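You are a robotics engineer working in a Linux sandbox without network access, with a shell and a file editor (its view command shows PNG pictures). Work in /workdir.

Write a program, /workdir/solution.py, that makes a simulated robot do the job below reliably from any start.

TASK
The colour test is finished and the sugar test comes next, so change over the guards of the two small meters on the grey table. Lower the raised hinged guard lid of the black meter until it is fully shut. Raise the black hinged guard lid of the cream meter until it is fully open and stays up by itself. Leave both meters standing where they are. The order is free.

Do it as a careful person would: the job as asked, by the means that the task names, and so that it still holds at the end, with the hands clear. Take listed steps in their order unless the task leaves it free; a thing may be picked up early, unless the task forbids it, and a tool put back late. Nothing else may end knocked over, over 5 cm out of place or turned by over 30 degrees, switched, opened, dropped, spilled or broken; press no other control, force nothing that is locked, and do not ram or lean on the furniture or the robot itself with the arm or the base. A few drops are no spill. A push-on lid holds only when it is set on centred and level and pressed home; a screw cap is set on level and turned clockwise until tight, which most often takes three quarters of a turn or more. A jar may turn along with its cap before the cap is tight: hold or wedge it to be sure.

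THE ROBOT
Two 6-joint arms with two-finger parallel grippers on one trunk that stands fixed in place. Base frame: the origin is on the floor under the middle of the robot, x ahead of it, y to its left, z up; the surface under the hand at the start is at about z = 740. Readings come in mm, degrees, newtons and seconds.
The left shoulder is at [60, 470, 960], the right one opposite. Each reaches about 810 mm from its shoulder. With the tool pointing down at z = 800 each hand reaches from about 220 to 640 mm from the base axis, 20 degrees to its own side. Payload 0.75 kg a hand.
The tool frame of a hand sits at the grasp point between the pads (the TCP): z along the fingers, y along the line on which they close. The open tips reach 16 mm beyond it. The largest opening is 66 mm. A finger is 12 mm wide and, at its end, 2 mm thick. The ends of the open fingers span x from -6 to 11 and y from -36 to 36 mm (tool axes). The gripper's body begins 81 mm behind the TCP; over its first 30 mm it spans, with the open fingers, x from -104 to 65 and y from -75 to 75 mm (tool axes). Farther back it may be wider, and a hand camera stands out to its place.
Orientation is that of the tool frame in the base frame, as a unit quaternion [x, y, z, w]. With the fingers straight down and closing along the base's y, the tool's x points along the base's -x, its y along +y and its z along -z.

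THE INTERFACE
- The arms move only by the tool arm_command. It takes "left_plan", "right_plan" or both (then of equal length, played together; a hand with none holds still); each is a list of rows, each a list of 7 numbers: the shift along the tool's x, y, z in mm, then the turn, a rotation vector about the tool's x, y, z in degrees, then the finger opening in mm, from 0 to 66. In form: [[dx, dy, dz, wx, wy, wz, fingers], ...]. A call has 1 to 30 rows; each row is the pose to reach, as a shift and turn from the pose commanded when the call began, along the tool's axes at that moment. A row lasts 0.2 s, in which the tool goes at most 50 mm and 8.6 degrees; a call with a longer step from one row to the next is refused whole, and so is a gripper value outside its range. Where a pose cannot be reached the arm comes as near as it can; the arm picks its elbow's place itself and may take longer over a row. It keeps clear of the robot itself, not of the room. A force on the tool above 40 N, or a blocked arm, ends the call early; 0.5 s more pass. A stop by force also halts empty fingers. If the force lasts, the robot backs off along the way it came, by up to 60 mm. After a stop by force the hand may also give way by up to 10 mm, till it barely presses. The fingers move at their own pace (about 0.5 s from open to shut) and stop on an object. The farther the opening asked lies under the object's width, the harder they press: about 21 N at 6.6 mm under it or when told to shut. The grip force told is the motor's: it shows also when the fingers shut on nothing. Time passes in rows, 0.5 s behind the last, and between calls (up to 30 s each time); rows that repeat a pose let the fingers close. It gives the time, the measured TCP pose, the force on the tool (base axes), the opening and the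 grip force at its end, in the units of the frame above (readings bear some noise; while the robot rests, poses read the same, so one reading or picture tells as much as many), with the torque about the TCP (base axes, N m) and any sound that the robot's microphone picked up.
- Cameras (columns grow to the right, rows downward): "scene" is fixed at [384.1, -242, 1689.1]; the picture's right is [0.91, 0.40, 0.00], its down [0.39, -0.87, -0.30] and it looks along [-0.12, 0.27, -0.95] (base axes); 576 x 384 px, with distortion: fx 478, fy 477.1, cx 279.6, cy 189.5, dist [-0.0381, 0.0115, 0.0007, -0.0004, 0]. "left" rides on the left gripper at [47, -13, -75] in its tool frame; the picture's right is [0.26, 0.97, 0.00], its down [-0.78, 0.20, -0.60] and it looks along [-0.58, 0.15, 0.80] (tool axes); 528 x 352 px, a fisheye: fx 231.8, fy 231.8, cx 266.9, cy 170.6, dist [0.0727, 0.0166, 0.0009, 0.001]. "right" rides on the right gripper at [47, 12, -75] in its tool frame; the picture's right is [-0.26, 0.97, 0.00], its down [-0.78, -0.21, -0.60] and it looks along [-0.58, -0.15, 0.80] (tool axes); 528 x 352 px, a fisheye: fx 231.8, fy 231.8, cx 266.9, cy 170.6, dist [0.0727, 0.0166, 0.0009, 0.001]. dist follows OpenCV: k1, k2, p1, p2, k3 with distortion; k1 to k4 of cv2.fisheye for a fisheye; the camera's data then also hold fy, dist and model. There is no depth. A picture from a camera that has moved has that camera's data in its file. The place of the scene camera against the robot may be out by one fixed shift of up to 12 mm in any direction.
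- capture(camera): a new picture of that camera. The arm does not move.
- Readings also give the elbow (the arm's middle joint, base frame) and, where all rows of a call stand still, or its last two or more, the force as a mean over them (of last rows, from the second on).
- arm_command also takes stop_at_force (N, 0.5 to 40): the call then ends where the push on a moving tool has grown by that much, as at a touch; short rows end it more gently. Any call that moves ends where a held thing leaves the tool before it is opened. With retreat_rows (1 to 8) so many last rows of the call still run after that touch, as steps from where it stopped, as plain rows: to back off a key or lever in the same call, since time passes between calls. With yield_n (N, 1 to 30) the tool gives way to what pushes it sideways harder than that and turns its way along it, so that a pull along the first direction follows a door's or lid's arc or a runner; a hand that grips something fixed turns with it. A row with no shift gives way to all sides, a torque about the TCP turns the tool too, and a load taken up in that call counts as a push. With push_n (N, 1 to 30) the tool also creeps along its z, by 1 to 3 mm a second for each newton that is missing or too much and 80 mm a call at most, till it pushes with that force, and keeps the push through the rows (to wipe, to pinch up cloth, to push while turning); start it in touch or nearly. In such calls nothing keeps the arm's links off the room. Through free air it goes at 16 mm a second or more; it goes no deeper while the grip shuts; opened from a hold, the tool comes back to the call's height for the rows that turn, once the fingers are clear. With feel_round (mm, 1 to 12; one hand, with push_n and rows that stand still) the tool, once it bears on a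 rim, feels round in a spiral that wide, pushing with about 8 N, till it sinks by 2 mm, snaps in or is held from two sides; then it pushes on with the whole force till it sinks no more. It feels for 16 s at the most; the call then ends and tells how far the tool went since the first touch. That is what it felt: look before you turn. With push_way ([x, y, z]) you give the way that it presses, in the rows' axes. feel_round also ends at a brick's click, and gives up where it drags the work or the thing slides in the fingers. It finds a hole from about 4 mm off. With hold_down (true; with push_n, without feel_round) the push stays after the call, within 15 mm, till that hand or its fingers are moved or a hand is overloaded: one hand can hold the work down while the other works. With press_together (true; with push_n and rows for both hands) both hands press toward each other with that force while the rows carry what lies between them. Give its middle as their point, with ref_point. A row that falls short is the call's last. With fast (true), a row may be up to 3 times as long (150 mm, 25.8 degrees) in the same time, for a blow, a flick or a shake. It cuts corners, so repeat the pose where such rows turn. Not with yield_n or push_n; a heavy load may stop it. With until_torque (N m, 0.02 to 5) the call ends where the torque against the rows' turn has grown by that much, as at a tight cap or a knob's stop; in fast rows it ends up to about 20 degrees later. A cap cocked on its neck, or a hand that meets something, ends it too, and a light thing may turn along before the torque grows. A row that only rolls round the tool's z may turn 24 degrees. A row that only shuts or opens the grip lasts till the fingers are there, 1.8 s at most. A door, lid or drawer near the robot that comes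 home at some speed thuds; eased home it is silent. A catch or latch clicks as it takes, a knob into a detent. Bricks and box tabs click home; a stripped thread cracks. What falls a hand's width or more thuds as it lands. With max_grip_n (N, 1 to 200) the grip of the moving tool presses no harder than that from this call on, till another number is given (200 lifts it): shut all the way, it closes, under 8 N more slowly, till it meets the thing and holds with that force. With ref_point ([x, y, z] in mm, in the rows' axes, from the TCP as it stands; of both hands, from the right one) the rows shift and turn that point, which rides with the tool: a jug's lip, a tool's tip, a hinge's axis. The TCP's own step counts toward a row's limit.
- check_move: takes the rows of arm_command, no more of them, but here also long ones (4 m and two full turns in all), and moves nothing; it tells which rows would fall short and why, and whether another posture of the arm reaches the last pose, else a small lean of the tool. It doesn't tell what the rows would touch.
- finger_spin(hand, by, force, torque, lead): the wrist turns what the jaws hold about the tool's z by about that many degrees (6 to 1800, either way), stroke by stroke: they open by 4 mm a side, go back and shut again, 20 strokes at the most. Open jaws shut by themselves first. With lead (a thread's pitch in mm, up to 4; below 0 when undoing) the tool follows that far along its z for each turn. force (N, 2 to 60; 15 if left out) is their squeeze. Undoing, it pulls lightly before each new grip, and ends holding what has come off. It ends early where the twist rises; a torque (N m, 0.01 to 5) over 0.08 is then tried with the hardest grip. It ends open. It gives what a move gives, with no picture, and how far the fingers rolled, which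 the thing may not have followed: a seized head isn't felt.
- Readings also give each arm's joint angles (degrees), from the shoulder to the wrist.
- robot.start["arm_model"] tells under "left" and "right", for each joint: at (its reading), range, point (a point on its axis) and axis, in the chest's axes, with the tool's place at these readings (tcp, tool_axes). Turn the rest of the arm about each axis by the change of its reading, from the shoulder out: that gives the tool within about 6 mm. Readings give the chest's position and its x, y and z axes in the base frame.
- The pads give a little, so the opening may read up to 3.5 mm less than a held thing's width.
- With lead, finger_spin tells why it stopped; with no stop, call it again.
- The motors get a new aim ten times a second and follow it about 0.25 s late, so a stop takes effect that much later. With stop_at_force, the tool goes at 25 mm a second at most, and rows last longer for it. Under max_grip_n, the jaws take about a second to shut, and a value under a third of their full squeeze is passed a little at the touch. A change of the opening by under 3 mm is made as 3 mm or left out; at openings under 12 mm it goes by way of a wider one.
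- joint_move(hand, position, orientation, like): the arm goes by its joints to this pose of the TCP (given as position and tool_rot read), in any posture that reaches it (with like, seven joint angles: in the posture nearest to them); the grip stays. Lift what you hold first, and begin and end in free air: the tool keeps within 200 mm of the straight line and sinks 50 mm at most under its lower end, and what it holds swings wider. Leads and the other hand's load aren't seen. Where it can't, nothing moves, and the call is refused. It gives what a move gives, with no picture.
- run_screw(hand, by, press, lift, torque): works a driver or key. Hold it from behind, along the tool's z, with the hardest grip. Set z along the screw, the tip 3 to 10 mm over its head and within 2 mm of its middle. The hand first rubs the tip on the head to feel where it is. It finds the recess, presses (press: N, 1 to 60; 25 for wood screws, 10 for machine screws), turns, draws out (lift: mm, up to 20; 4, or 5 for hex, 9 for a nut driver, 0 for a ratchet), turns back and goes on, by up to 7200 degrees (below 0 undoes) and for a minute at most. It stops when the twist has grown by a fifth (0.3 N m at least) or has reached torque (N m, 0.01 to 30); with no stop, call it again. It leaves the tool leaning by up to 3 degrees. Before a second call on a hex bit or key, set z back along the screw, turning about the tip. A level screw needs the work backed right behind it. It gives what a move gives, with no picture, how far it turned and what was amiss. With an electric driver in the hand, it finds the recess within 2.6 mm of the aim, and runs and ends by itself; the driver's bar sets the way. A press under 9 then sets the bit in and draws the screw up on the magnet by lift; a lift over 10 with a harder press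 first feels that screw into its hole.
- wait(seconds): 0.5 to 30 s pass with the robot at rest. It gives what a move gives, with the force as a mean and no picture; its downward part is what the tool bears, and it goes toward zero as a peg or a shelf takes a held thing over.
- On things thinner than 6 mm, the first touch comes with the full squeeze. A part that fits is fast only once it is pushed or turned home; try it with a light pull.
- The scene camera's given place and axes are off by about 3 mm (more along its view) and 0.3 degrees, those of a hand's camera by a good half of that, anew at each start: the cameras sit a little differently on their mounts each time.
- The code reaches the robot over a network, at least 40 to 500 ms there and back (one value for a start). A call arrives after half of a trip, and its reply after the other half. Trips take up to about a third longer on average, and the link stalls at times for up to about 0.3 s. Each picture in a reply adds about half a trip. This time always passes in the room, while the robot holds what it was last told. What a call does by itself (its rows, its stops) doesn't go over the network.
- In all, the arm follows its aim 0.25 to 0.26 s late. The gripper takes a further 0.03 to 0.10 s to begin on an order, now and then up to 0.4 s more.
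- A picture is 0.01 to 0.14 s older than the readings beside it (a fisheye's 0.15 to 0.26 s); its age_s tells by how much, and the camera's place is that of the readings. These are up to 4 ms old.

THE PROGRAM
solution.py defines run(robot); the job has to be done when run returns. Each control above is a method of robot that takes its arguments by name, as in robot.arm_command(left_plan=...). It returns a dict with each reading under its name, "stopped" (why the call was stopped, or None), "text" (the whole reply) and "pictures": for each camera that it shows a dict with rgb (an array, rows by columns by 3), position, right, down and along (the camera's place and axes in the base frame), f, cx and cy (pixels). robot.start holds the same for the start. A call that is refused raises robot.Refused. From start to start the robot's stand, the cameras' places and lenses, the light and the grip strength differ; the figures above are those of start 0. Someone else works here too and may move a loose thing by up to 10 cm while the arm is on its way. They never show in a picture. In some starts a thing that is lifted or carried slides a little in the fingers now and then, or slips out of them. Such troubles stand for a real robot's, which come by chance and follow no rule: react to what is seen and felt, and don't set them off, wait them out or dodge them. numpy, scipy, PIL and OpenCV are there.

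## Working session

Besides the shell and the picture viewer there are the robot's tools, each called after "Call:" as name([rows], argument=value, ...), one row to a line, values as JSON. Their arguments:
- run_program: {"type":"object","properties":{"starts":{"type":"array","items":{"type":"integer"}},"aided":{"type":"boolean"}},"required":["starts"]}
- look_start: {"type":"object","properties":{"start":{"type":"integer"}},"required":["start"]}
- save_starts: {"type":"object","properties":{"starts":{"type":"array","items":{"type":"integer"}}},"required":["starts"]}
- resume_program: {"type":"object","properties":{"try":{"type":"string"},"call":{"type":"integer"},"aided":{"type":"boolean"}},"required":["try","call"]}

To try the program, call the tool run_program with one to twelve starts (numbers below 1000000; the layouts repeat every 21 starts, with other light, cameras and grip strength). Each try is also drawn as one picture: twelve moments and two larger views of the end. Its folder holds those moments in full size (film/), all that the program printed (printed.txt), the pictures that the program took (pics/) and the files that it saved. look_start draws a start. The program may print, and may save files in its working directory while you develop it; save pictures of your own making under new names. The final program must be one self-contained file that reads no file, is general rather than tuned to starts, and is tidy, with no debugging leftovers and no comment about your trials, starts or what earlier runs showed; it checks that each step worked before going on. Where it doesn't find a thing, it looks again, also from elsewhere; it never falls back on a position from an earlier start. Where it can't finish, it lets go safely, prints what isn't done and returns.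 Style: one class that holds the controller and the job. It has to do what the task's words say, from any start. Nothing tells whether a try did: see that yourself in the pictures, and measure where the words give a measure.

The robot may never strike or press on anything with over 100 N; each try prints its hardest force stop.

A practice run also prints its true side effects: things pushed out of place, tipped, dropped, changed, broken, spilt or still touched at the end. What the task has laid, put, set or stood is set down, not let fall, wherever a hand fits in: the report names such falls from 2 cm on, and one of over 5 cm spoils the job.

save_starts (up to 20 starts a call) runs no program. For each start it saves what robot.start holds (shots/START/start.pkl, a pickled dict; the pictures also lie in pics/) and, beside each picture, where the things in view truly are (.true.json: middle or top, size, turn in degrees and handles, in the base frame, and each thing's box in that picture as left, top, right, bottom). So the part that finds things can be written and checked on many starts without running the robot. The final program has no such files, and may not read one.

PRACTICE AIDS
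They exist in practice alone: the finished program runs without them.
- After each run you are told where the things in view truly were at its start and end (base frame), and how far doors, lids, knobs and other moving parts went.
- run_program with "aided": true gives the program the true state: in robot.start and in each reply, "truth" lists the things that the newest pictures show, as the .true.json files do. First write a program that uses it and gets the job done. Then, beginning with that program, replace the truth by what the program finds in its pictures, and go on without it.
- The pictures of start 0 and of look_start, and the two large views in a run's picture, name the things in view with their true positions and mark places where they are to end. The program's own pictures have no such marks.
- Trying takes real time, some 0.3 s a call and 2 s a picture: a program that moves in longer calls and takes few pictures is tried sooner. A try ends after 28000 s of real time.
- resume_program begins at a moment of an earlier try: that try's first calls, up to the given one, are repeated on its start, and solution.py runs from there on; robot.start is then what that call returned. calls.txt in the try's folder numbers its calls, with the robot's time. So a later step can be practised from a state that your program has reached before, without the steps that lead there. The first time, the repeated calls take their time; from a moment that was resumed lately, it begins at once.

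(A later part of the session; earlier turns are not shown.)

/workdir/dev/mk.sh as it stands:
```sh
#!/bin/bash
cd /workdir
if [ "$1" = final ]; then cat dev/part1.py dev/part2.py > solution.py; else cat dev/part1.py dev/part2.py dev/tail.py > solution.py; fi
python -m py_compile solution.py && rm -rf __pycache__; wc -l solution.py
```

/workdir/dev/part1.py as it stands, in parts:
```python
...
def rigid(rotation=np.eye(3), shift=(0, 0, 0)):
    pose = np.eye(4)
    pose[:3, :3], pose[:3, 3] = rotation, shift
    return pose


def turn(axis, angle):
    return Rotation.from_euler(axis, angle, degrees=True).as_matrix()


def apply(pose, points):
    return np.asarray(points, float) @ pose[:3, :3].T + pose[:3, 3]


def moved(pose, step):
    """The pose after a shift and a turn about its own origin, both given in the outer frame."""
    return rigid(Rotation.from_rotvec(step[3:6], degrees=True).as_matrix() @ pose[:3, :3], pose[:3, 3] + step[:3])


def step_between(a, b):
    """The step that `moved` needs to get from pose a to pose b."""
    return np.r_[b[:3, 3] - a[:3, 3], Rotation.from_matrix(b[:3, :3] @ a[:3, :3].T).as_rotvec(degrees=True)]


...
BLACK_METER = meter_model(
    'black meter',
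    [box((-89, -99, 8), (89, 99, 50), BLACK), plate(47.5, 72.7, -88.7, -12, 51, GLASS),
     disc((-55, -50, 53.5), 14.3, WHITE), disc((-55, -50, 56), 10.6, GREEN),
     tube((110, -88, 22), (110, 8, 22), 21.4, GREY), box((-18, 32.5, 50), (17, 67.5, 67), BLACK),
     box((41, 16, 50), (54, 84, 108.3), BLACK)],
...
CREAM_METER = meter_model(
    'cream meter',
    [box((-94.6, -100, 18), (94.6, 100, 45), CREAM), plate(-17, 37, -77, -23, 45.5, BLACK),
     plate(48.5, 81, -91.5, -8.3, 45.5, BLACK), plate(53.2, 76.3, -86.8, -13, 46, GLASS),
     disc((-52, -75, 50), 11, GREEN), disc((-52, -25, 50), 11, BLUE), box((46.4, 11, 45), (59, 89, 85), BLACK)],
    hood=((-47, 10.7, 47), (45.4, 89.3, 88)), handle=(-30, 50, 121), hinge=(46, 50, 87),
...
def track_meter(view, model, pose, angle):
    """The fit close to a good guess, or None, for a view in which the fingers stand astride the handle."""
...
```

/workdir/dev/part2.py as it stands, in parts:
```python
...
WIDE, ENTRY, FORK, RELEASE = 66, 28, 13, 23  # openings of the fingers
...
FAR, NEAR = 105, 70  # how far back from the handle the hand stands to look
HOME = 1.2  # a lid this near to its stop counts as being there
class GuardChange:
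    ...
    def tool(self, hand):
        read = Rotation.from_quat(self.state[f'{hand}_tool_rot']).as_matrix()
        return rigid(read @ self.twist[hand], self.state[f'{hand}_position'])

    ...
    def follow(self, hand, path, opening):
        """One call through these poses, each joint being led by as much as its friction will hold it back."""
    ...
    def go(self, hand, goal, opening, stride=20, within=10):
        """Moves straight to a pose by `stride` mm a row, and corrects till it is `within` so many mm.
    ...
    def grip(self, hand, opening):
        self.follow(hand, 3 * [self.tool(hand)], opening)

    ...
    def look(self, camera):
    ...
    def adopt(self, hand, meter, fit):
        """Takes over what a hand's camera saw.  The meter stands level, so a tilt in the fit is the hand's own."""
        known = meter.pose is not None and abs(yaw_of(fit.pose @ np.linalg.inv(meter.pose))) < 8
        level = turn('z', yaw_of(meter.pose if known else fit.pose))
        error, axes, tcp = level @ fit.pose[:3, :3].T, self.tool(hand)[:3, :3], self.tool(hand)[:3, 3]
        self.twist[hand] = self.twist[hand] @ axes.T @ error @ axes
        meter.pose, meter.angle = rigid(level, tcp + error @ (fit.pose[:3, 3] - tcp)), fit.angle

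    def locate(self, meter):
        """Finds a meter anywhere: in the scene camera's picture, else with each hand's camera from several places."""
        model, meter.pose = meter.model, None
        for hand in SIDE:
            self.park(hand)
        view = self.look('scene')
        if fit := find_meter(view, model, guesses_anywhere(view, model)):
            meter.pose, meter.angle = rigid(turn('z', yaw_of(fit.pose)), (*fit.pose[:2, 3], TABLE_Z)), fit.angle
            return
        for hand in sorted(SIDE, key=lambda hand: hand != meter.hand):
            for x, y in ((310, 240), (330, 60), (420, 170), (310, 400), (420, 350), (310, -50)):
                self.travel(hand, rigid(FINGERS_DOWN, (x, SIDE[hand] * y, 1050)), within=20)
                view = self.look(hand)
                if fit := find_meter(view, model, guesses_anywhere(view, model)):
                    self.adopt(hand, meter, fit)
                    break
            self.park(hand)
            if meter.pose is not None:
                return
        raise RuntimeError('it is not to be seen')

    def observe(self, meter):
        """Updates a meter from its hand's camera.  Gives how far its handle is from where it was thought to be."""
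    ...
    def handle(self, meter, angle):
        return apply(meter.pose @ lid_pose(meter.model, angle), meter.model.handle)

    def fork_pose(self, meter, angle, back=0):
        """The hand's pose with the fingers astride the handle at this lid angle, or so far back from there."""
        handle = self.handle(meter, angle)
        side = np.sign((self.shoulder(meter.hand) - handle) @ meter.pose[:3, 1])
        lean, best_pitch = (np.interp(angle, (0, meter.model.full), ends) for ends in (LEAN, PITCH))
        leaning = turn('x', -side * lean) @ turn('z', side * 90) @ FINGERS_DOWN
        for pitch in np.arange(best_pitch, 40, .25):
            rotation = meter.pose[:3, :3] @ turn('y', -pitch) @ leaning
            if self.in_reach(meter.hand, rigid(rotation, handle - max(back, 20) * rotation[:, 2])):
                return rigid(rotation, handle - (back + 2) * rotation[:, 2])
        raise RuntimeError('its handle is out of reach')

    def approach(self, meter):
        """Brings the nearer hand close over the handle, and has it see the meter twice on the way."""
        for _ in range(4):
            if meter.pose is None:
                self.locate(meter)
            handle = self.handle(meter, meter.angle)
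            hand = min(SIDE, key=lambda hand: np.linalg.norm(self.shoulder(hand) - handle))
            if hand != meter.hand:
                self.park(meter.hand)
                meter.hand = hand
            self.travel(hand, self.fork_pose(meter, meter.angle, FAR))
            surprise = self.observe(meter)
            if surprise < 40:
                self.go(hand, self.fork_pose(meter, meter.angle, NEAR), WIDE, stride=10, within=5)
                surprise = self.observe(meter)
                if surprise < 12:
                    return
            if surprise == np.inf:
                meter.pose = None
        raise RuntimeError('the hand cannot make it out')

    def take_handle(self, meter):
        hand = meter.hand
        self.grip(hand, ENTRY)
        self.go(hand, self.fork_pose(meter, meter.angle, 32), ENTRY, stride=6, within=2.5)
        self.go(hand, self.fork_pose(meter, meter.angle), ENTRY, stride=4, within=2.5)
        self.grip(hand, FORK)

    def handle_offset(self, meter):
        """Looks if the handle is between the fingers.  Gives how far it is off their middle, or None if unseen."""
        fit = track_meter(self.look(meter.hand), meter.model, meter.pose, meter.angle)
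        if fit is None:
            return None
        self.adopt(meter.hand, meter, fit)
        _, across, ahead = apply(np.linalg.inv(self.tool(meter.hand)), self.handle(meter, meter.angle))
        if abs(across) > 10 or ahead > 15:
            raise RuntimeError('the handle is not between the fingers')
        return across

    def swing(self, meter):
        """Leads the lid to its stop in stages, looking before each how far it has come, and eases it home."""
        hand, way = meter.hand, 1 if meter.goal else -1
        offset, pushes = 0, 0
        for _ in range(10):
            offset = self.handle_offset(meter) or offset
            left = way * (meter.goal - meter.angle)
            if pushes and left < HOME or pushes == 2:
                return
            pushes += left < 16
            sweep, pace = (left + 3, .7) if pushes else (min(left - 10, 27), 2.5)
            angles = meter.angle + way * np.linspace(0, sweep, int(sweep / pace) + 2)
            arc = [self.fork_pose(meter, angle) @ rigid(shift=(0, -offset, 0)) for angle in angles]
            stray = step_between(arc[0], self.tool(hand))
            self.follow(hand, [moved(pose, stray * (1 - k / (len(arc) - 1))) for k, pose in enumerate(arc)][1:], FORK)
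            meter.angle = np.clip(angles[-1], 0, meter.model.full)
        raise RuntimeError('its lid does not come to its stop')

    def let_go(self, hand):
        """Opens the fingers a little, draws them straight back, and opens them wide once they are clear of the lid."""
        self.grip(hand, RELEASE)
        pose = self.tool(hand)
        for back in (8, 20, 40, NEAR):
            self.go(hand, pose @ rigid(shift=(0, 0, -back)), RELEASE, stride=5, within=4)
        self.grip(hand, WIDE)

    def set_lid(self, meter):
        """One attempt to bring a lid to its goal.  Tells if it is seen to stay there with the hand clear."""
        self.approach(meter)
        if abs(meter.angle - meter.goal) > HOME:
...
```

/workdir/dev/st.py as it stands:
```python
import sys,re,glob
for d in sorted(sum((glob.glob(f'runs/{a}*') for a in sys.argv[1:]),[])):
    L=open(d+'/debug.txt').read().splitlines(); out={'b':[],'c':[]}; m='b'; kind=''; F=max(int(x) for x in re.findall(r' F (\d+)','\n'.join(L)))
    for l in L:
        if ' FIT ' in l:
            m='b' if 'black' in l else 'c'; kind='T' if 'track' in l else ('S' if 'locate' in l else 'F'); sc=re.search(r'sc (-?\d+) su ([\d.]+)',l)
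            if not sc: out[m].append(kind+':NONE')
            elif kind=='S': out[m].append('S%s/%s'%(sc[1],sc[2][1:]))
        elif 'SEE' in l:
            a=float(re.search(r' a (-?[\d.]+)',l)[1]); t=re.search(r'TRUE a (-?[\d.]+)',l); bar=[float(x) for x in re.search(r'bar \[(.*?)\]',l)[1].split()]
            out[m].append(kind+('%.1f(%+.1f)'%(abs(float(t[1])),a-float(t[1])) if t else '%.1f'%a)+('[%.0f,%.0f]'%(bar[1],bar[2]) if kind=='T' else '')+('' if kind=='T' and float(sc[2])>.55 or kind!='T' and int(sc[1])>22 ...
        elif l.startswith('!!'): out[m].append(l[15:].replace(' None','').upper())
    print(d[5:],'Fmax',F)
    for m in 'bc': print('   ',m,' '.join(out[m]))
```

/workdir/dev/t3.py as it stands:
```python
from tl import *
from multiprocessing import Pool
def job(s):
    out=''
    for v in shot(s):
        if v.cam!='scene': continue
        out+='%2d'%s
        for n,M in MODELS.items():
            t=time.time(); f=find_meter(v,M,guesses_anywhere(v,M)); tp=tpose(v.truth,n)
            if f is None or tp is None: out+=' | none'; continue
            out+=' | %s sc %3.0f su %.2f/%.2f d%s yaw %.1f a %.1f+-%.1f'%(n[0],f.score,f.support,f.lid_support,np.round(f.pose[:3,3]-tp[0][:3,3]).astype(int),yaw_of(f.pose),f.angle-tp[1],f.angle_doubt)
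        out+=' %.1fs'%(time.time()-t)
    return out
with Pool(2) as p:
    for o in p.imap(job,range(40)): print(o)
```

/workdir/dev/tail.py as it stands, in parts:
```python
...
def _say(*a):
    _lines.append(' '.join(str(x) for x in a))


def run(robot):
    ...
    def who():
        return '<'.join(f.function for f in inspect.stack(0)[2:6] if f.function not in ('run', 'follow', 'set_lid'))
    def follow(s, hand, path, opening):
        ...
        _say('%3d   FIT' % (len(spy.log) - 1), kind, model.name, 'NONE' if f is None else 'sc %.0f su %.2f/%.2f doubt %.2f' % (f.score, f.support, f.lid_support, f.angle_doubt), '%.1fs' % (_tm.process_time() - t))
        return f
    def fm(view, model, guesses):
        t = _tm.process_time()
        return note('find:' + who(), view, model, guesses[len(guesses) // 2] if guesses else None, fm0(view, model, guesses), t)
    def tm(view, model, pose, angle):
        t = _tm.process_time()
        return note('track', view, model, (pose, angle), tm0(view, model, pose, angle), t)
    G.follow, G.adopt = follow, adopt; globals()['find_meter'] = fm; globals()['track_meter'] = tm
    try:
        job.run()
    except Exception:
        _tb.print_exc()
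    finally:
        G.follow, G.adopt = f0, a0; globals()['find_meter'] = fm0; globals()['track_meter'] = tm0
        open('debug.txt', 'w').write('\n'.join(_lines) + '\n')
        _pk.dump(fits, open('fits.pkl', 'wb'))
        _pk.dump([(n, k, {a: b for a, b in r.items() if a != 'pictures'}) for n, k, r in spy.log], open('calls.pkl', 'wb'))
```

```bash
cd /workdir; sed -i '/MIN_SCORE/d; s/,np.arange(0,M.full+1,2.5))/)/' dev/t3.py; python dev/t3.py | cut -c1-150 | awk 'NR<=14 || /none/'; python dev/pt.py F c 2; python dev/pt.py X bc 1
```

```text
 0 | r sc  55 su 0.71/0.81 d[4 5 7] yaw 0.0 a 1.4+-1.3 | c sc  32 su 0.73/0.87 d[3 5 8] yaw -0.5 a -1.7+-1.3 2.6s
 1 | r sc  79 su 0.84/0.78 d[-2 -2  5] yaw -0.0 a 10.5+-1.3 | c sc  46 su 0.75/0.82 d[-1 -2  4] yaw 0.3 a -0.6+-1.1 2.0s
 2 | r sc  81 su 0.86/0.74 d[ 7 -1  2] yaw -0.0 a -1.2+-1.0 | none 2.0s
 3 | r sc  76 su 0.79/0.66 d[ 5 -4  9] yaw -0.2 a -2.6+-2.1 | c sc  21 su 0.51/0.70 d[ 4 -2 11] yaw -0.4 a -0.0+-1.2 2.5s
 4 | r sc  81 su 0.85/0.70 d[-3 10  9] yaw -0.1 a -1.3+-2.0 | c sc  46 su 0.76/0.82 d[-4  9  4] yaw -0.2 a -0.4+-1.0 2.0s
 5 | r sc  77 su 0.84/0.72 d[-1  5  0] yaw -0.3 a 8.3+-1.7 | c sc  47 su 0.76/0.75 d[-1  7  1] yaw -0.1 a -0.5+-1.2 2.0s
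 6 | r sc  79 su 0.86/0.68 d[-1  8  8] yaw 0.2 a -0.6+-2.1 | none 1.7s
 7 | r sc  74 su 0.87/0.83 d[7 3 1] yaw -0.4 a -1.8+-2.4 | c sc  41 su 0.72/0.55 d[6 1 3] yaw -0.5 a 13.5+-2.3 2.2s
 8 | r sc  82 su 0.85/0.71 d[ 5  0 11] yaw -0.3 a -2.0+-1.7 | c sc  37 su 0.65/0.71 d[ 3  1 10] yaw -0.3 a -0.3+-1.0 1.8s
 9 | r sc  77 su 0.85/0.79 d[6 7 1] yaw 0.2 a 0.8+-1.0 | c sc  33 su 0.75/0.80 d[6 8 2] yaw 0.1 a -0.5+-1.0 2.5s
10 | r sc  77 su 0.79/0.71 d[-2 -2  8] yaw -0.0 a 0.2+-1.5 | c sc  40 su 0.72/0.85 d[-3 -2  9] yaw 0.1 a -0.7+-1.4 2.5s
11 | r sc  80 su 0.90/0.82 d[6 3 7] yaw -0.1 a -0.8+-2.1 | c sc  45 su 0.74/0.63 d[6 2 8] yaw -0.4 a -0.3+-1.2 2.1s
12 | r sc  78 su 0.83/0.61 d[ 6 -1  3] yaw 0.3 a -0.7+-2.1 | none 1.6s
13 | r sc  75 su 0.79/0.55 d[-5 -3  8] yaw -0.2 a -2.1+-2.2 | c sc  37 su 0.67/0.78 d[-6 -2  6] yaw -0.1 a 0.2+-1.1 2.0s
15 | none | c sc  50 su 0.77/0.86 d[ 6  2 12] yaw 0.3 a -0.7+-1.2 2.9s
16 | r sc  74 su 0.79/0.57 d[ 0 -2  9] yaw -0.1 a 1.3+-1.6 | none 1.7s
18 | r sc  74 su 0.74/0.53 d[-4 -8  9] yaw -0.1 a -1.4+-3.7 | none 2.2s
21 | r sc  86 su 0.87/0.78 d[ 6 -3  6] yaw -0.1 a -1.2+-2.1 | none 1.8s
22 | r sc  79 su 0.86/0.62 d[-7  0  4] yaw -0.0 a 8.1+-1.8 | none 2.4s
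24 | r sc  77 su 0.84/0.72 d[7 7 4] yaw 0.1 a -0.7+-2.4 | none 2.7s
28 | r sc  75 su 0.86/0.80 d[ -7 -10   2] yaw 0.0 a -1.3+-2.3 | none 2.6s
29 | r sc  74 su 0.78/0.77 d[ -2 -14   8] yaw 0.3 a 3.9+-1.3 | none 2.0s
35 | r sc  72 su 0.76/0.54 d[-7 -2 10] yaw -0.1 a -2.0+-2.8 | none 2.1s
36 | r sc  73 su 0.78/0.45 d[-1 -5  5] yaw -0.1 a -0.0+-2.6 | none 1.7s
38 | none | none 1.7s
56 found 56 time 2.5
mean [-0.33 -0.03  0.03  0.22] sd [0.48 0.19 0.05 0.36] min score [24.77  0.65  0.64]
-1 1 32 -0.47 +- 0.49  [-1.6 0.7]
100 111 24 -0.14 +- 0.38  [-0.9 0.5]
60 found 34 time 2.6
mean [ 0.01  0.09  0.06 -1.05] sd [0.46 0.3  0.27 1.57] min score [29.71  0.67  0.51]
007_start2 13 b 115.0 [  0.3   -0.09   0.8   -5.38  32.21   0.67   0.52 -13.81  -6.47 116.81]
007_start5 6 b 115.0 [ 0.29 -0.01  0.37 -5.23 36.13  0.71  0.54 -4.31 -1.7  98.98]
-1 1 16 -0.06 +- 0.52  [-1.0 0.7]
100 111 8 -0.10 +- 0.21  [-0.4 0.2]
111 120 10 0.19 +- 0.47  [-1.1 0.7]
```

```bash
cd /workdir; python - <<'E'
s=open('dev/part2.py').read()
a=s.index('    def handle_offset')
s=s[:a]+'''    def handle_offset(self, meter):
        """Looks if the handle is between the fingers.  Gives how far it is off their middle, or None if unseen."""
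        fit = track_meter(self.look(meter.hand), meter.model, meter.pose, meter.angle)
        if fit is None:
            return None
        self.adopt(meter.hand, meter, fit)
        _, across, ahead = apply(np.linalg.inv(self.tool(meter.hand)), self.handle(meter, meter.angle))
        if abs(across) > 10 or ahead > 15:
            raise RuntimeError('the handle is not between the fingers')
        return across

    def to_go(self, meter):
        """The angle that the lid still has to turn."""
        return meter.way * (meter.goal - meter.angle)

    def swing(self, meter):
        """Leads the lid to its stop in stages, looking before each how far it has come, and eases it home."""
        offset, pushes = 0, 0
        for _ in range(10):
            if (seen := self.handle_offset(meter)) is not None:
                offset = seen
            to_go = self.to_go(meter)
            if (pushes and to_go < HOME) or pushes == 2:
                return
            pushes += to_go < 16
            sweep, pace = (max(to_go, 0) + 3, .7) if pushes else (min(to_go - 10, 27), 2.5)
            angles = meter.angle + meter.way * np.linspace(0, sweep, min(int(sweep / pace) + 2, 29))
            arc = [self.fork_pose(meter, angle) @ rigid(shift=(0, -offset, 0)) for angle in angles]
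            stray = step_between(arc[0], self.tool(meter.hand))
            path = [moved(pose, stray * share) for pose, share in zip(arc, np.linspace(1, 0, len(arc)))]
            self.follow(meter.hand, path[1:], FORK)
            meter.angle = np.clip(angles[-1], 0, meter.model.full)
        raise RuntimeError('the lid does not come to its stop')

    def let_go(self, hand):
        """Opens the fingers a little, draws them straight back, and opens them wide once they are clear of the lid."""
        self.grip(hand, RELEASE)
        pose = self.tool(hand)
        for back in (8, 20, 40, NEAR):
            self.go(hand, pose @ rigid(shift=(0, 0, -back)), RELEASE, stride=5, within=4)
        self.grip(hand, WIDE)

    def set_lid(self, meter):
        """Brings a lid to its goal, and sees that it stays there with the hand clear."""
        self.approach(meter)
        if self.to_go(meter) <= HOME:
            return
        try:
            self.take_handle(meter)
            self.swing(meter)
        finally:
            self.let_go(meter.hand)
        if self.observe(meter) == np.inf:
            raise RuntimeError('the lid cannot be seen to be at its stop')
        if self.to_go(meter) > HOME:
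            raise RuntimeError(f'the lid stands {self.to_go(meter):.0f} degrees short of its stop')

    def persist(self, step, subject):
        """Tries a step up to four times.  Gives what was in its way the last time, or None if it worked."""
        for _ in range(4):
            try:
                return step(subject)
            except (RuntimeError, self.robot.Refused) as error:
                trouble = error
        return trouble

    def run(self):
        for model, verb, goal, way, hand in ((BLACK_METER, 'shut', 0, -1, 'right'),
                                             (CREAM_METER, 'open', CREAM_METER.full, 1, 'left')):
            meter = SimpleNamespace(model=model, goal=goal, way=way, hand=hand, pose=None, angle=None)
            if trouble := self.persist(self.set_lid, meter):
                print(f'Not done: the lid of the {model.name} is not seen to be fully {verb}, as {trouble}.')
            else:
                print(f'The lid of the {model.name} is fully {verb}.')
            if trouble := self.persist(self.park, meter.hand):
                print(f'Not done: the {meter.hand} hand is not parked, as {trouble}.')


def run(robot):
    GuardChange(robot).run()
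'''
s=s.replace("raise RuntimeError('it is not to be seen')","raise RuntimeError('the meter is not to be seen')")
s=s.replace("raise RuntimeError('its handle is out of reach')","raise RuntimeError('the handle is out of reach')")
s=s.replace("raise RuntimeError('the hand cannot make it out')","raise RuntimeError('the hand cannot make the meter out')")
open('dev/part2.py','w').write(s)
t=open('dev/tail.py').read()
t=t.replace("    G.follow, G.adopt = follow, adopt;","""    sl0 = G.set_lid
    def set_lid(s, meter):
        try:
            return sl0(s, meter)
        except Exception as e:
            print('trouble:', meter.model.name, repr(e)); _say('!! arm_command TROUBLE', repr(e)); raise
    G.set_lid = set_lid
    G.follow, G.adopt = follow, adopt;""").replace("        G.follow, G.adopt = f0, a0;","        G.set_lid = sl0; G.follow, G.adopt = f0, a0;").replace("('run', 'follow', 'set_lid')","('run', 'follow', 'set_lid', 'persist')")
open('dev/tail.py','w').write(t)
E
dev/mk.sh
```

```text
727 solution.py
```

Call:
run_program(starts=[6,8,9,10,11,12,13,14], aided=true)

```text
start 6: the program ran to its end; ended at 159 s after 68 calls; force stops 0; side effects: none; picture: runs/008_start6/film.png
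truly, at the start (base frame, mm): colour meter lid middle [430.0, -200.0, 903.0], turned to 115.0 degrees (shut 0.0, open 115.0); refractometer lid middle [368.0, 70.0, 820.0], turned to -0.0 degrees (shut 0.0, open 110.0); colour meter power switch middle [383.0, -300.0, 803.0], turned to 0.0 degrees (shut 0.0, open 90.0); refractometer zero button middle [328.0, -5.0, 788.0], slid to -0.0 (shut 0.0, open 4.0); colour meter read button middle [325.0, -300.0, 793.0], slid to -0.0 (shut 0.0, open 4.0); refractometer power switch middle [390.0, -30.0, 798.0], turned to 0.0 degrees (shut 0.0, open 90.0); refractometer middle [380.0, 20.0, 783.0], turned -90.0 degrees; colour meter middle [401.0, -250.0, 794.0], turned -90.0 degrees; refractometer read button middle [328.0, -55.0, 788.0], slid to -0.0 (shut 0.0, open 4.0)
truly, at the end (base frame, mm): colour meter lid middle [369.0, -200.0, 836.0], turned to -0.0 degrees (shut 0.0, open 115.0); refractometer lid middle [440.0, 70.0, 884.0], turned to 110.0 degrees (shut 0.0, open 110.0); colour meter power switch middle [383.0, -300.0, 803.0], turned to 0.0 degrees (shut 0.0, open 90.0); colour meter read button middle [325.0, -300.0, 793.0], slid to -0.0 (shut 0.0, open 4.0); colour meter middle [401.0, -250.0, 794.0], turned -90.0 degrees
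truly, parts that move: colour meter lid turns from 0 (shut) to 115 (open) degrees: 115 at the start, -0 to 115 on the way, -0 at the end; refractometer lid turns from 0 (shut) to 110 (open) degrees: -0 at the start, -0 to 110 on the way, 110 at the end; colour meter power switch turns from 0 (shut) to 90 (open) degrees: 0 at the start, 0 to 0 on the way, 0 at the end; refractometer zero button slides from 0 (shut) to 4 (open) mm: -0 at the start, -0 to -0 on the way, -0 at the end; colour meter read button slides from 0 (shut) to 4 (open) mm: -0 at the start, -0 to -0 on the way, -0 at the end; refractometer power switch turns from 0 (shut) to 90 (open) degrees: 0 at the start, 0 to 0 on the way, 0 at the end; refractometer read button slides from 0 (shut) to 4 (open) mm: -0 at the start, -0 to -0 on the way, -0 at the end
The lid of the black meter is fully shut.
The lid of the cream meter is fully open.

start 8: the program ran to its end; ended at 165 s after 68 calls; force stops 0; side effects: none; picture: runs/008_start8/film.png
truly, at the start (base frame, mm): colour meter lid middle [430.0, -150.0, 903.0], turned to 115.0 degrees (shut 0.0, open 115.0); refractometer lid middle [368.0, 120.0, 820.0], turned to -0.0 degrees (shut 0.0, open 110.0); refractometer zero button middle [328.0, 45.0, 788.0], slid to -0.0 (shut 0.0, open 4.0); refractometer power switch middle [390.0, 20.0, 798.0], turned to 0.0 degrees (shut 0.0, open 90.0); refractometer middle [380.0, 70.0, 783.0], turned -90.0 degrees; refractometer read button middle [328.0, -5.0, 788.0], slid to -0.0 (shut 0.0, open 4.0); colour meter power switch middle [383.0, -250.0, 803.0], turned to 0.0 degrees (shut 0.0, open 90.0); colour meter read button middle [325.0, -250.0, 793.0], slid to -0.0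 (shut 0.0, open 4.0); colour meter middle [401.0, -200.0, 794.0], turned -90.0 degrees
truly, at the end (base frame, mm): colour meter lid middle [369.0, -150.0, 836.0], turned to -0.0 degrees (shut 0.0, open 115.0); refractometer lid middle [440.0, 120.0, 884.0], turned to 110.0 degrees (shut 0.0, open 110.0); colour meter read button middle [325.0, -250.0, 793.0], slid to -0.0 (shut 0.0, open 4.0); colour meter power switch middle [383.0, -250.0, 803.0], turned to 0.0 degrees (shut 0.0, open 90.0); colour meter middle [401.0, -200.0, 794.0], turned -90.0 degrees
truly, parts that move: colour meter lid turns from 0 (shut) to 115 (open) degrees: 115 at the start, -0 to 115 on the way, -0 at the end; refractometer lid turns from 0 (shut) to 110 (open) degrees: -0 at the start, -0 to 110 on the way, 110 at the end; refractometer zero button slides from 0 (shut) to 4 (open) mm: -0 at the start, -0 to -0 on the way, -0 at the end; refractometer power switch turns from 0 (shut) to 90 (open) degrees: 0 at the start, 0 to 0 on the way, 0 at the end; refractometer read button slides from 0 (shut) to 4 (open) mm: -0 at the start, -0 to -0 on the way, -0 at the end; colour meter power switch turns from 0 (shut) to 90 (open) degrees: 0 at the start, 0 to 0 on the way, 0 at the end; colour meter read button slides from 0 (shut) to 4 (open) mm: -0 at the start, -0 to -0 on the way, -0 at the end
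The lid of the black meter is fully shut.
The lid of the cream meter is fully open.

start 9: the program ran to its end; ended at 236 s after 92 calls; force stops 0; side effects: none; picture: runs/008_start9/film.png
truly, at the start (base frame, mm): colour meter lid middle [480.0, -150.0, 903.0], turned to 115.0 degrees (shut 0.0, open 115.0); refractometer lid middle [418.0, 120.0, 820.0], turned to -0.0 degrees (shut 0.0, open 110.0); refractometer zero button middle [378.0, 45.0, 788.0], slid to -0.0 (shut 0.0, open 4.0); refractometer power switch middle [440.0, 20.0, 798.0], turned to 0.0 degrees (shut 0.0, open 90.0); refractometer read button middle [378.0, -5.0, 788.0], slid to -0.0 (shut 0.0, open 4.0); refractometer middle [430.0, 70.0, 783.0], turned -90.0 degrees; colour meter read button middle [375.0, -250.0, 793.0], slid to -0.0 (shut 0.0, open 4.0); colour meter power switch middle [433.0, -250.0, 803.0], turned to 0.0 degrees (shut 0.0, open 90.0); colour meter middle [451.0, -200.0, 794.0], turned -90.0 degrees
truly, at the end (base frame, mm): colour meter lid middle [419.0, -150.0, 836.0], turned to -0.0 degrees (shut 0.0, open 115.0); refractometer lid middle [492.0, 120.0, 884.0], turned to 110.0 degrees (shut 0.0, open 110.0); colour meter read button middle [375.0, -250.0, 793.0], slid to -0.0 (shut 0.0, open 4.0); colour meter power switch middle [433.0, -250.0, 803.0], turned to 0.0 degrees (shut 0.0, open 90.0); colour meter middle [451.0, -200.0, 794.0], turned -90.0 degrees
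truly, parts that move: colour meter lid turns from 0 (shut) to 115 (open) degrees: 115 at the start, -0 to 115 on the way, -0 at the end; refractometer lid turns from 0 (shut) to 110 (open) degrees: -0 at the start, -0 to 110 on the way, 110 at the end; refractometer zero button slides from 0 (shut) to 4 (open) mm: -0 at the start, -0 to -0 on the way, -0 at the end; refractometer power switch turns from 0 (shut) to 90 (open) degrees: 0 at the start, 0 to 0 on the way, 0 at the end; refractometer read button slides from 0 (shut) to 4 (open) mm: -0 at the start, -0 to -0 on the way, -0 at the end; colour meter read button slides from 0 (shut) to 4 (open) mm: -0 at the start, -0 to -0 on the way, -0 at the end; colour meter power switch turns from 0 (shut) to 90 (open) degrees: 0 at the start, 0 to 0 on the way, 0 at the end
The lid of the black meter is fully shut.
trouble: cream meter RuntimeError('the lid stands 2 degrees short of its stop')
The lid of the cream meter is fully open.

start 10: the program ran to its end; ended at 187 s after 73 calls; force stops 0; side effects: none; picture: runs/008_start10/film.png
truly, at the start (base frame, mm): colour meter lid middle [430.0, -150.0, 903.0], turned to 115.0 degrees (shut 0.0, open 115.0); refractometer lid middle [368.0, 120.0, 820.0], turned to -0.0 degrees (shut 0.0, open 110.0); refractometer zero button middle [328.0, 45.0, 788.0], slid to -0.0 (shut 0.0, open 4.0); refractometer read button middle [328.0, -5.0, 788.0], slid to -0.0 (shut 0.0, open 4.0); refractometer power switch middle [390.0, 20.0, 798.0], turned to 0.0 degrees (shut 0.0, open 90.0); colour meter read button middle [325.0, -250.0, 793.0], slid to -0.0 (shut 0.0, open 4.0); refractometer middle [380.0, 70.0, 783.0], turned -90.0 degrees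; colour meter power switch middle [383.0, -250.0, 803.0], turned to 0.0 degrees (shut 0.0, open 90.0); colour meter middle [401.0, -200.0, 794.0], turned -90.0 degrees
truly, at the end (base frame, mm): colour meter lid middle [369.0, -150.0, 836.0], turned to -0.0 degrees (shut 0.0, open 115.0); refractometer lid middle [440.0, 120.0, 884.0], turned to 110.0 degrees (shut 0.0, open 110.0); colour meter power switch middle [383.0, -250.0, 803.0], turned to 0.0 degrees (shut 0.0, open 90.0); colour meter read button middle [325.0, -250.0, 793.0], slid to -0.0 (shut 0.0, open 4.0); colour meter middle [401.0, -200.0, 794.0], turned -90.0 degrees
truly, parts that move: colour meter lid turns from 0 (shut) to 115 (open) degrees: 115 at the start, -0 to 115 on the way, -0 at the end; refractometer lid turns from 0 (shut) to 110 (open) degrees: -0 at the start, -0 to 110 on the way, 110 at the end; refractometer zero button slides from 0 (shut) to 4 (open) mm: -0 at the start, -0 to -0 on the way, -0 at the end; refractometer read button slides from 0 (shut) to 4 (open) mm: -0 at the start, -0 to -0 on the way, -0 at the end; refractometer power switch turns from 0 (shut) to 90 (open) degrees: 0 at the start, 0 to 0 on the way, 0 at the end; colour meter read button slides from 0 (shut) to 4 (open) mm: -0 at the start, -0 to -0 on the way, -0 at the end; colour meter power switch turns from 0 (shut) to 90 (open) degrees: 0 at the start, 0 to 0 on the way, 0 at the end
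The lid of the black meter is fully shut.
trouble: cream meter RuntimeError('the lid stands 1 degrees short of its stop')
The lid of the cream meter is fully open.

start 11: the program ran to its end; ended at 161 s after 71 calls; force stops 0; side effects: none; picture: runs/008_start11/film.png
truly, at the start (base frame, mm): colour meter lid middle [480.0, -150.0, 903.0], turned to 115.0 degrees (shut 0.0, open 115.0); refractometer lid middle [418.0, 120.0, 820.0], turned to -0.0 degrees (shut 0.0, open 110.0); refractometer zero button middle [378.0, 45.0, 788.0], slid to -0.0 (shut 0.0, open 4.0); refractometer power switch middle [440.0, 20.0, 798.0], turned to 0.0 degrees (shut 0.0, open 90.0); refractometer read button middle [378.0, -5.0, 788.0], slid to -0.0 (shut 0.0, open 4.0); refractometer middle [430.0, 70.0, 783.0], turned -90.0 degrees; colour meter middle [451.0, -200.0, 794.0], turned -90.0 degrees; colour meter read button middle [375.0, -250.0, 793.0], slid to -0.0 (shut 0.0, open 4.0); colour meter power switch middle [433.0, -250.0, 803.0], turned to 0.0 degrees (shut 0.0, open 90.0)
truly, at the end (base frame, mm): colour meter lid middle [420.0, -150.0, 836.0], turned to -0.0 degrees (shut 0.0, open 115.0); refractometer lid middle [491.0, 120.0, 884.0], turned to 110.0 degrees (shut 0.0, open 110.0); colour meter read button middle [375.0, -250.0, 793.0], slid to -0.0 (shut 0.0, open 4.0); colour meter power switch middle [433.0, -250.0, 803.0], turned to 0.0 degrees (shut 0.0, open 90.0); colour meter middle [451.0, -200.0, 794.0], turned -90.0 degrees
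truly, parts that move: colour meter lid turns from 0 (shut) to 115 (open) degrees: 115 at the start, -0 to 115 on the way, -0 at the end; refractometer lid turns from 0 (shut) to 110 (open) degrees: -0 at the start, -0 to 110 on the way, 110 at the end; refractometer zero button slides from 0 (shut) to 4 (open) mm: -0 at the start, -0 to -0 on the way, -0 at the end; refractometer power switch turns from 0 (shut) to 90 (open) degrees: 0 at the start, 0 to 0 on the way, 0 at the end; refractometer read button slides from 0 (shut) to 4 (open) mm: -0 at the start, -0 to -0 on the way, -0 at the end; colour meter read button slides from 0 (shut) to 4 (open) mm: -0 at the start, -0 to -0 on the way, -0 at the end; colour meter power switch turns from 0 (shut) to 90 (open) degrees: 0 at the start, 0 to 0 on the way, 0 at the end
The lid of the black meter is fully shut.
The lid of the cream meter is fully open.

start 12: the program ran to its end; ended at 183 s after 74 calls; force stops 0; side effects: none; picture: runs/008_start12/film.png
truly, at the start (base frame, mm): colour meter lid middle [430.0, -150.0, 903.0], turned to 115.0 degrees (shut 0.0, open 115.0); refractometer lid middle [368.0, 120.0, 820.0], turned to -0.0 degrees (shut 0.0, open 110.0); refractometer zero button middle [328.0, 45.0, 788.0], slid to -0.0 (shut 0.0, open 4.0); refractometer power switch middle [390.0, 20.0, 798.0], turned to 0.0 degrees (shut 0.0, open 90.0); refractometer middle [380.0, 70.0, 783.0], turned -90.0 degrees; refractometer read button middle [328.0, -5.0, 788.0], slid to -0.0 (shut 0.0, open 4.0); colour meter power switch middle [383.0, -250.0, 803.0], turned to 0.0 degrees (shut 0.0, open 90.0); colour meter read button middle [325.0, -250.0, 793.0], slid to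 -0.0 (shut 0.0, open 4.0); colour meter middle [401.0, -200.0, 794.0], turned -90.0 degrees
truly, at the end (base frame, mm): colour meter lid middle [369.0, -150.0, 836.0], turned to -0.0 degrees (shut 0.0, open 115.0); refractometer lid middle [440.0, 120.0, 884.0], turned to 110.0 degrees (shut 0.0, open 110.0); colour meter power switch middle [383.0, -250.0, 803.0], turned to 0.0 degrees (shut 0.0, open 90.0); colour meter read button middle [325.0, -250.0, 793.0], slid to -0.0 (shut 0.0, open 4.0); colour meter middle [401.0, -200.0, 794.0], turned -90.0 degrees
truly, parts that move: colour meter lid turns from 0 (shut) to 115 (open) degrees: 115 at the start, -0 to 115 on the way, -0 at the end; refractometer lid turns from 0 (shut) to 110 (open) degrees: -0 at the start, -0 to 110 on the way, 110 at the end; refractometer zero button slides from 0 (shut) to 4 (open) mm: -0 at the start, -0 to -0 on the way, -0 at the end; refractometer power switch turns from 0 (shut) to 90 (open) degrees: 0 at the start, 0 to 0 on the way, 0 at the end; refractometer read button slides from 0 (shut) to 4 (open) mm: -0 at the start, -0 to -0 on the way, -0 at the end; colour meter power switch turns from 0 (shut) to 90 (open) degrees: 0 at the start, 0 to 0 on the way, 0 at the end; colour meter read button slides from 0 (shut) to 4 (open) mm: -0 at the start, -0 to -0 on the way, -0 at the end
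The lid of the black meter is fully shut.
trouble: cream meter RuntimeError('the lid stands 1 degrees short of its stop')
The lid of the cream meter is fully open.

start 13: the program ran to its end; ended at 172 s after 73 calls; force stops 0; side effects: none; picture: runs/008_start13/film.png
truly, at the start (base frame, mm): colour meter lid middle [480.0, -150.0, 903.0], turned to 115.0 degrees (shut 0.0, open 115.0); refractometer lid middle [418.0, 120.0, 820.0], turned to -0.0 degrees (shut 0.0, open 110.0); colour meter power switch middle [433.0, -250.0, 803.0], turned to 0.0 degrees (shut 0.0, open 90.0); colour meter read button middle [375.0, -250.0, 793.0], slid to -0.0 (shut 0.0, open 4.0); colour meter middle [451.0, -200.0, 794.0], turned -90.0 degrees; refractometer zero button middle [378.0, 45.0, 788.0], slid to -0.0 (shut 0.0, open 4.0); refractometer power switch middle [440.0, 20.0, 798.0], turned to 0.0 degrees (shut 0.0, open 90.0); refractometer read button middle [378.0, -5.0, 788.0], slid to -0.0 (shut 0.0, open 4.0); refractometer middle [430.0, 70.0, 783.0], turned -90.0 degrees
truly, at the end (base frame, mm): colour meter lid middle [419.0, -150.0, 836.0], turned to -0.0 degrees (shut 0.0, open 115.0); refractometer lid middle [490.0, 120.0, 884.0], turned to 110.0 degrees (shut 0.0, open 110.0); colour meter read button middle [375.0, -250.0, 793.0], slid to -0.0 (shut 0.0, open 4.0); colour meter power switch middle [433.0, -250.0, 803.0], turned to 0.0 degrees (shut 0.0, open 90.0); colour meter middle [451.0, -200.0, 794.0], turned -90.0 degrees
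truly, parts that move: colour meter lid turns from 0 (shut) to 115 (open) degrees: 115 at the start, -0 to 115 on the way, -0 at the end; refractometer lid turns from 0 (shut) to 110 (open) degrees: -0 at the start, -0 to 110 on the way, 110 at the end; colour meter power switch turns from 0 (shut) to 90 (open) degrees: 0 at the start, 0 to 0 on the way, 0 at the end; colour meter read button slides from 0 (shut) to 4 (open) mm: -0 at the start, -0 to -0 on the way, -0 at the end; refractometer zero button slides from 0 (shut) to 4 (open) mm: -0 at the start, -0 to -0 on the way, -0 at the end; refractometer power switch turns from 0 (shut) to 90 (open) degrees: 0 at the start, 0 to 0 on the way, 0 at the end; refractometer read button slides from 0 (shut) to 4 (open) mm: -0 at the start, -0 to -0 on the way, -0 at the end
The lid of the black meter is fully shut.
The lid of the cream meter is fully open.

start 14: the program ran to its end; ended at 179 s after 66 calls; force stops 0; side effects: none; picture: runs/008_start14/film.png
truly, at the start (base frame, mm): colour meter lid middle [430.0, -150.0, 903.0], turned to 115.0 degrees (shut 0.0, open 115.0); refractometer lid middle [368.0, 120.0, 820.0], turned to -0.0 degrees (shut 0.0, open 110.0); colour meter power switch middle [383.0, -250.0, 803.0], turned to 0.0 degrees (shut 0.0, open 90.0); colour meter read button middle [325.0, -250.0, 793.0], slid to -0.0 (shut 0.0, open 4.0); colour meter middle [401.0, -200.0, 794.0], turned -90.0 degrees; refractometer read button middle [328.0, -5.0, 788.0], slid to -0.0 (shut 0.0, open 4.0); refractometer power switch middle [390.0, 20.0, 798.0], turned to 0.0 degrees (shut 0.0, open 90.0); refractometer zero button middle [328.0, 45.0, 788.0], slid to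 -0.0 (shut 0.0, open 4.0); refractometer middle [380.0, 70.0, 783.0], turned -90.0 degrees
truly, at the end (base frame, mm): colour meter lid middle [369.0, -150.0, 836.0], turned to -0.0 degrees (shut 0.0, open 115.0); refractometer lid middle [441.0, 120.0, 884.0], turned to 110.0 degrees (shut 0.0, open 110.0); colour meter read button middle [325.0, -250.0, 793.0], slid to -0.0 (shut 0.0, open 4.0); colour meter power switch middle [383.0, -250.0, 803.0], turned to 0.0 degrees (shut 0.0, open 90.0); colour meter middle [401.0, -200.0, 794.0], turned -90.0 degrees
truly, parts that move: colour meter lid turns from 0 (shut) to 115 (open) degrees: 115 at the start, -0 to 115 on the way, -0 at the end; refractometer lid turns from 0 (shut) to 110 (open) degrees: -0 at the start, -0 to 110 on the way, 110 at the end; colour meter power switch turns from 0 (shut) to 90 (open) degrees: 0 at the start, 0 to 0 on the way, 0 at the end; colour meter read button slides from 0 (shut) to 4 (open) mm: -0 at the start, -0 to -0 on the way, -0 at the end; refractometer read button slides from 0 (shut) to 4 (open) mm: -0 at the start, -0 to -0 on the way, -0 at the end; refractometer power switch turns from 0 (shut) to 90 (open) degrees: 0 at the start, 0 to 0 on the way, 0 at the end; refractometer zero button slides from 0 (shut) to 4 (open) mm: -0 at the start, -0 to -0 on the way, -0 at the end
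The lid of the black meter is fully shut.
The lid of the cream meter is fully open.
```

```bash
cd /workdir; python dev/st.py 008
```

```text
008_start10 Fmax 29
    b S41/.73 F115.0(+0.1) F115.0(+0.3) T114.9(-0.1)[-1,-4] T88.4(+1.6)[-1,-0] T61.6(+1.4)[-1,5] T34.6(+0.0)[-1,5] T10.2(-0.1)[-1,4] T0.0(-0.9)[1,0] F0.0(+0.8)
    c S78/.80 F0.0(-0.7) F0.0(-0.5) T1.1(+0.0)[1,-2] T28.4(-0.5)[-0,1] T55.6(+0.1)[-1,0] T84.2(-0.9)[-1,1] T102.8(+0.2)[-2,1] T110.0(-0.2)[0,-2] F110.0(-1.3) TROUBLE RUNTIMEERROR('THE LID STANDS 1 DEGREES SHORT OF ITS STOP') F110.0(-1.0) F110.0(-1.1)
008_start11 Fmax 37
    b S43/.73 F115.0(-1.1) F115.0(-0.8) T113.4(-0.2)[-0,-2] T85.1(+3.1)[-1,-2] T58.2(-0.3)[-1,2] T31.0(+0.1)[-1,4] T9.4(+0.3)[-1,3] T0.0(-1.2)[2,3] F0.0(+0.4)
    c S80/.90 F0.0(-0.2) F0.0(-0.2) T0.0(+0.7)[-0,2] T26.3(+0.1)[2,4] T54.1(-0.8)[3,-1] T83.0(-0.8)[1,-2] T102.6(+0.0)[1,2] T110.0(-0.4)[2,2] F110.0(+0.0)
008_start12 Fmax 29
    b S46/.78 F115.0(+0.8) F115.0(+0.3) T111.7(+0.9)[-2,-2] T80.3(+3.4)[-4,0] T51.9(-0.1)[-4,3] T22.9(+1.3)[-4,5] T6.7(+0.8)[-4,6] T0.0(-0.3)[-1,2] F0.0(+0.5)
    c S79/.83 F0.0(-0.9) F0.0(-0.7) T0.4(+0.4)[-0,1] T26.3(-0.7)[-0,2] T52.8(-0.3)[-1,2] T81.6(-0.1)[-1,-0] T102.4(+0.0)[-2,2] T110.0(+0.5)[-1,1] F110.0(-1.3) TROUBLE RUNTIMEERROR('THE LID STANDS 1 DEGREES SHORT OF ITS STOP') F110.0(-0.7) F110.0(-1.1)
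008_start13 Fmax 32
    b S41/.71 F115.0(+0.1) F115.0(-0.9) T114.9(-0.5)[1,3] T86.6(+1.6)[-1,-5] T61.8(+1.5)[0,4] T34.0(-0.9)[-1,6] T9.7(-0.2)[-1,3] T0.0(-1.9)[2,4] F0.0(+0.6)
    c S75/.79 F0.0(-0.5) F0.0(-0.8) T0.0(+0.8)[-2,1] T24.7(-0.4)[0,3] T50.6(-0.5)[0,0] T78.2(-0.4)[-0,-0] T103.2(+0.3)[-1,4] T110.0(-0.2)[1,4] F110.0(-0.4)
008_start14 Fmax 30
    b S45/.73 F115.0(+0.3) F115.0(+0.6) T115.0(+0.4)[1,-3] T88.1(+2.4)[1,-0] T60.8(+0.8)[1,5] T33.2(+0.2)[1,4] T8.5(+0.4)[0,5] T0.0(+0.9)[4,-0] F0.0(+0.4)
    c S76/.85 F0.0(-0.2) F0.0(-0.2) T0.0(+1.1)[-1,-2] T23.5(+0.1)[1,2] T50.7(-0.5)[2,-2] T78.9(+0.6)[1,-5] T101.6(-0.2)[0,-2] T110.0(+0.3)[2,-4] F110.0(-0.1)
008_start6 Fmax 36
    b S37/.70 F115.0(+0.3) F115.0(+0.5) T114.9(-0.5)[1,-2] T85.3(+3.0)[-1,0] T57.9(-0.7)[-1,4] T30.1(-0.1)[-1,6] T9.5(-0.3)[-1,6] T0.0(-2.1)[1,4] F0.0(+0.6)
    c S79/.86 F0.0(-0.3) F0.0(-0.4) T0.0(-0.5)[1,1] T28.4(+0.1)[2,2] T57.0(-0.2)[2,1] T85.3(-0.4)[2,1] T101.0(+0.0)[2,1] T110.0(+0.4)[2,0] F110.0(-0.3)
008_start8 Fmax 30
    b S39/.66 F115.0(+0.1) F115.0(+0.3) T114.7(-0.7)[-1,-4] T84.4(+2.7)[-3,-2] T55.6(-0.4)[-3,-2] T28.2(+1.2)[-2,2] T6.7(+0.8)[-3,4] T0.0(-1.9)[1,0] F0.0(+0.4)
    c S82/.86 F0.0(-0.4) F0.0(-0.4) T0.0(+0.0)[-1,-1] T24.2(+0.0)[1,-0] T52.2(-0.4)[1,-2] T80.7(-0.5)[0,-4] T103.4(+0.4)[-0,-4] T110.0(+0.5)[1,-3] F110.0(-0.8)
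008_start9 Fmax 35
    b S32/.74 F115.0(+0.3) F115.0(-0.9) T114.7(-1.1)[1,2] T85.2(+2.1)[-2,-3] T58.7(-0.9)[-1,4] T30.5(+0.1)[-1,5] T9.4(+0.3)[-1,5] T0.0(-2.1)[1,5] F0.0(+0.5)
    c S80/.88 F0.0(+0.4) F0.0(-0.4) T0.0(+1.1)[-1,-1] T26.5(-0.1)[-1,5] T53.7(+0.2)[-2,2] T81.2(-1.2)[-2,-0] T103.2(-0.1)[-2,2] T110.0(+0.1)[-0,3] F108.1(-0.5) TROUBLE RUNTIMEERROR('THE LID STANDS 2 DEGREES SHORT OF ITS STOP') F108.1(-0.5) F108.1(-0.5) T107.9(+0.0)[-1,-3] T108.6(+0.3)[-0,-3] F110.0(-0.5)
```

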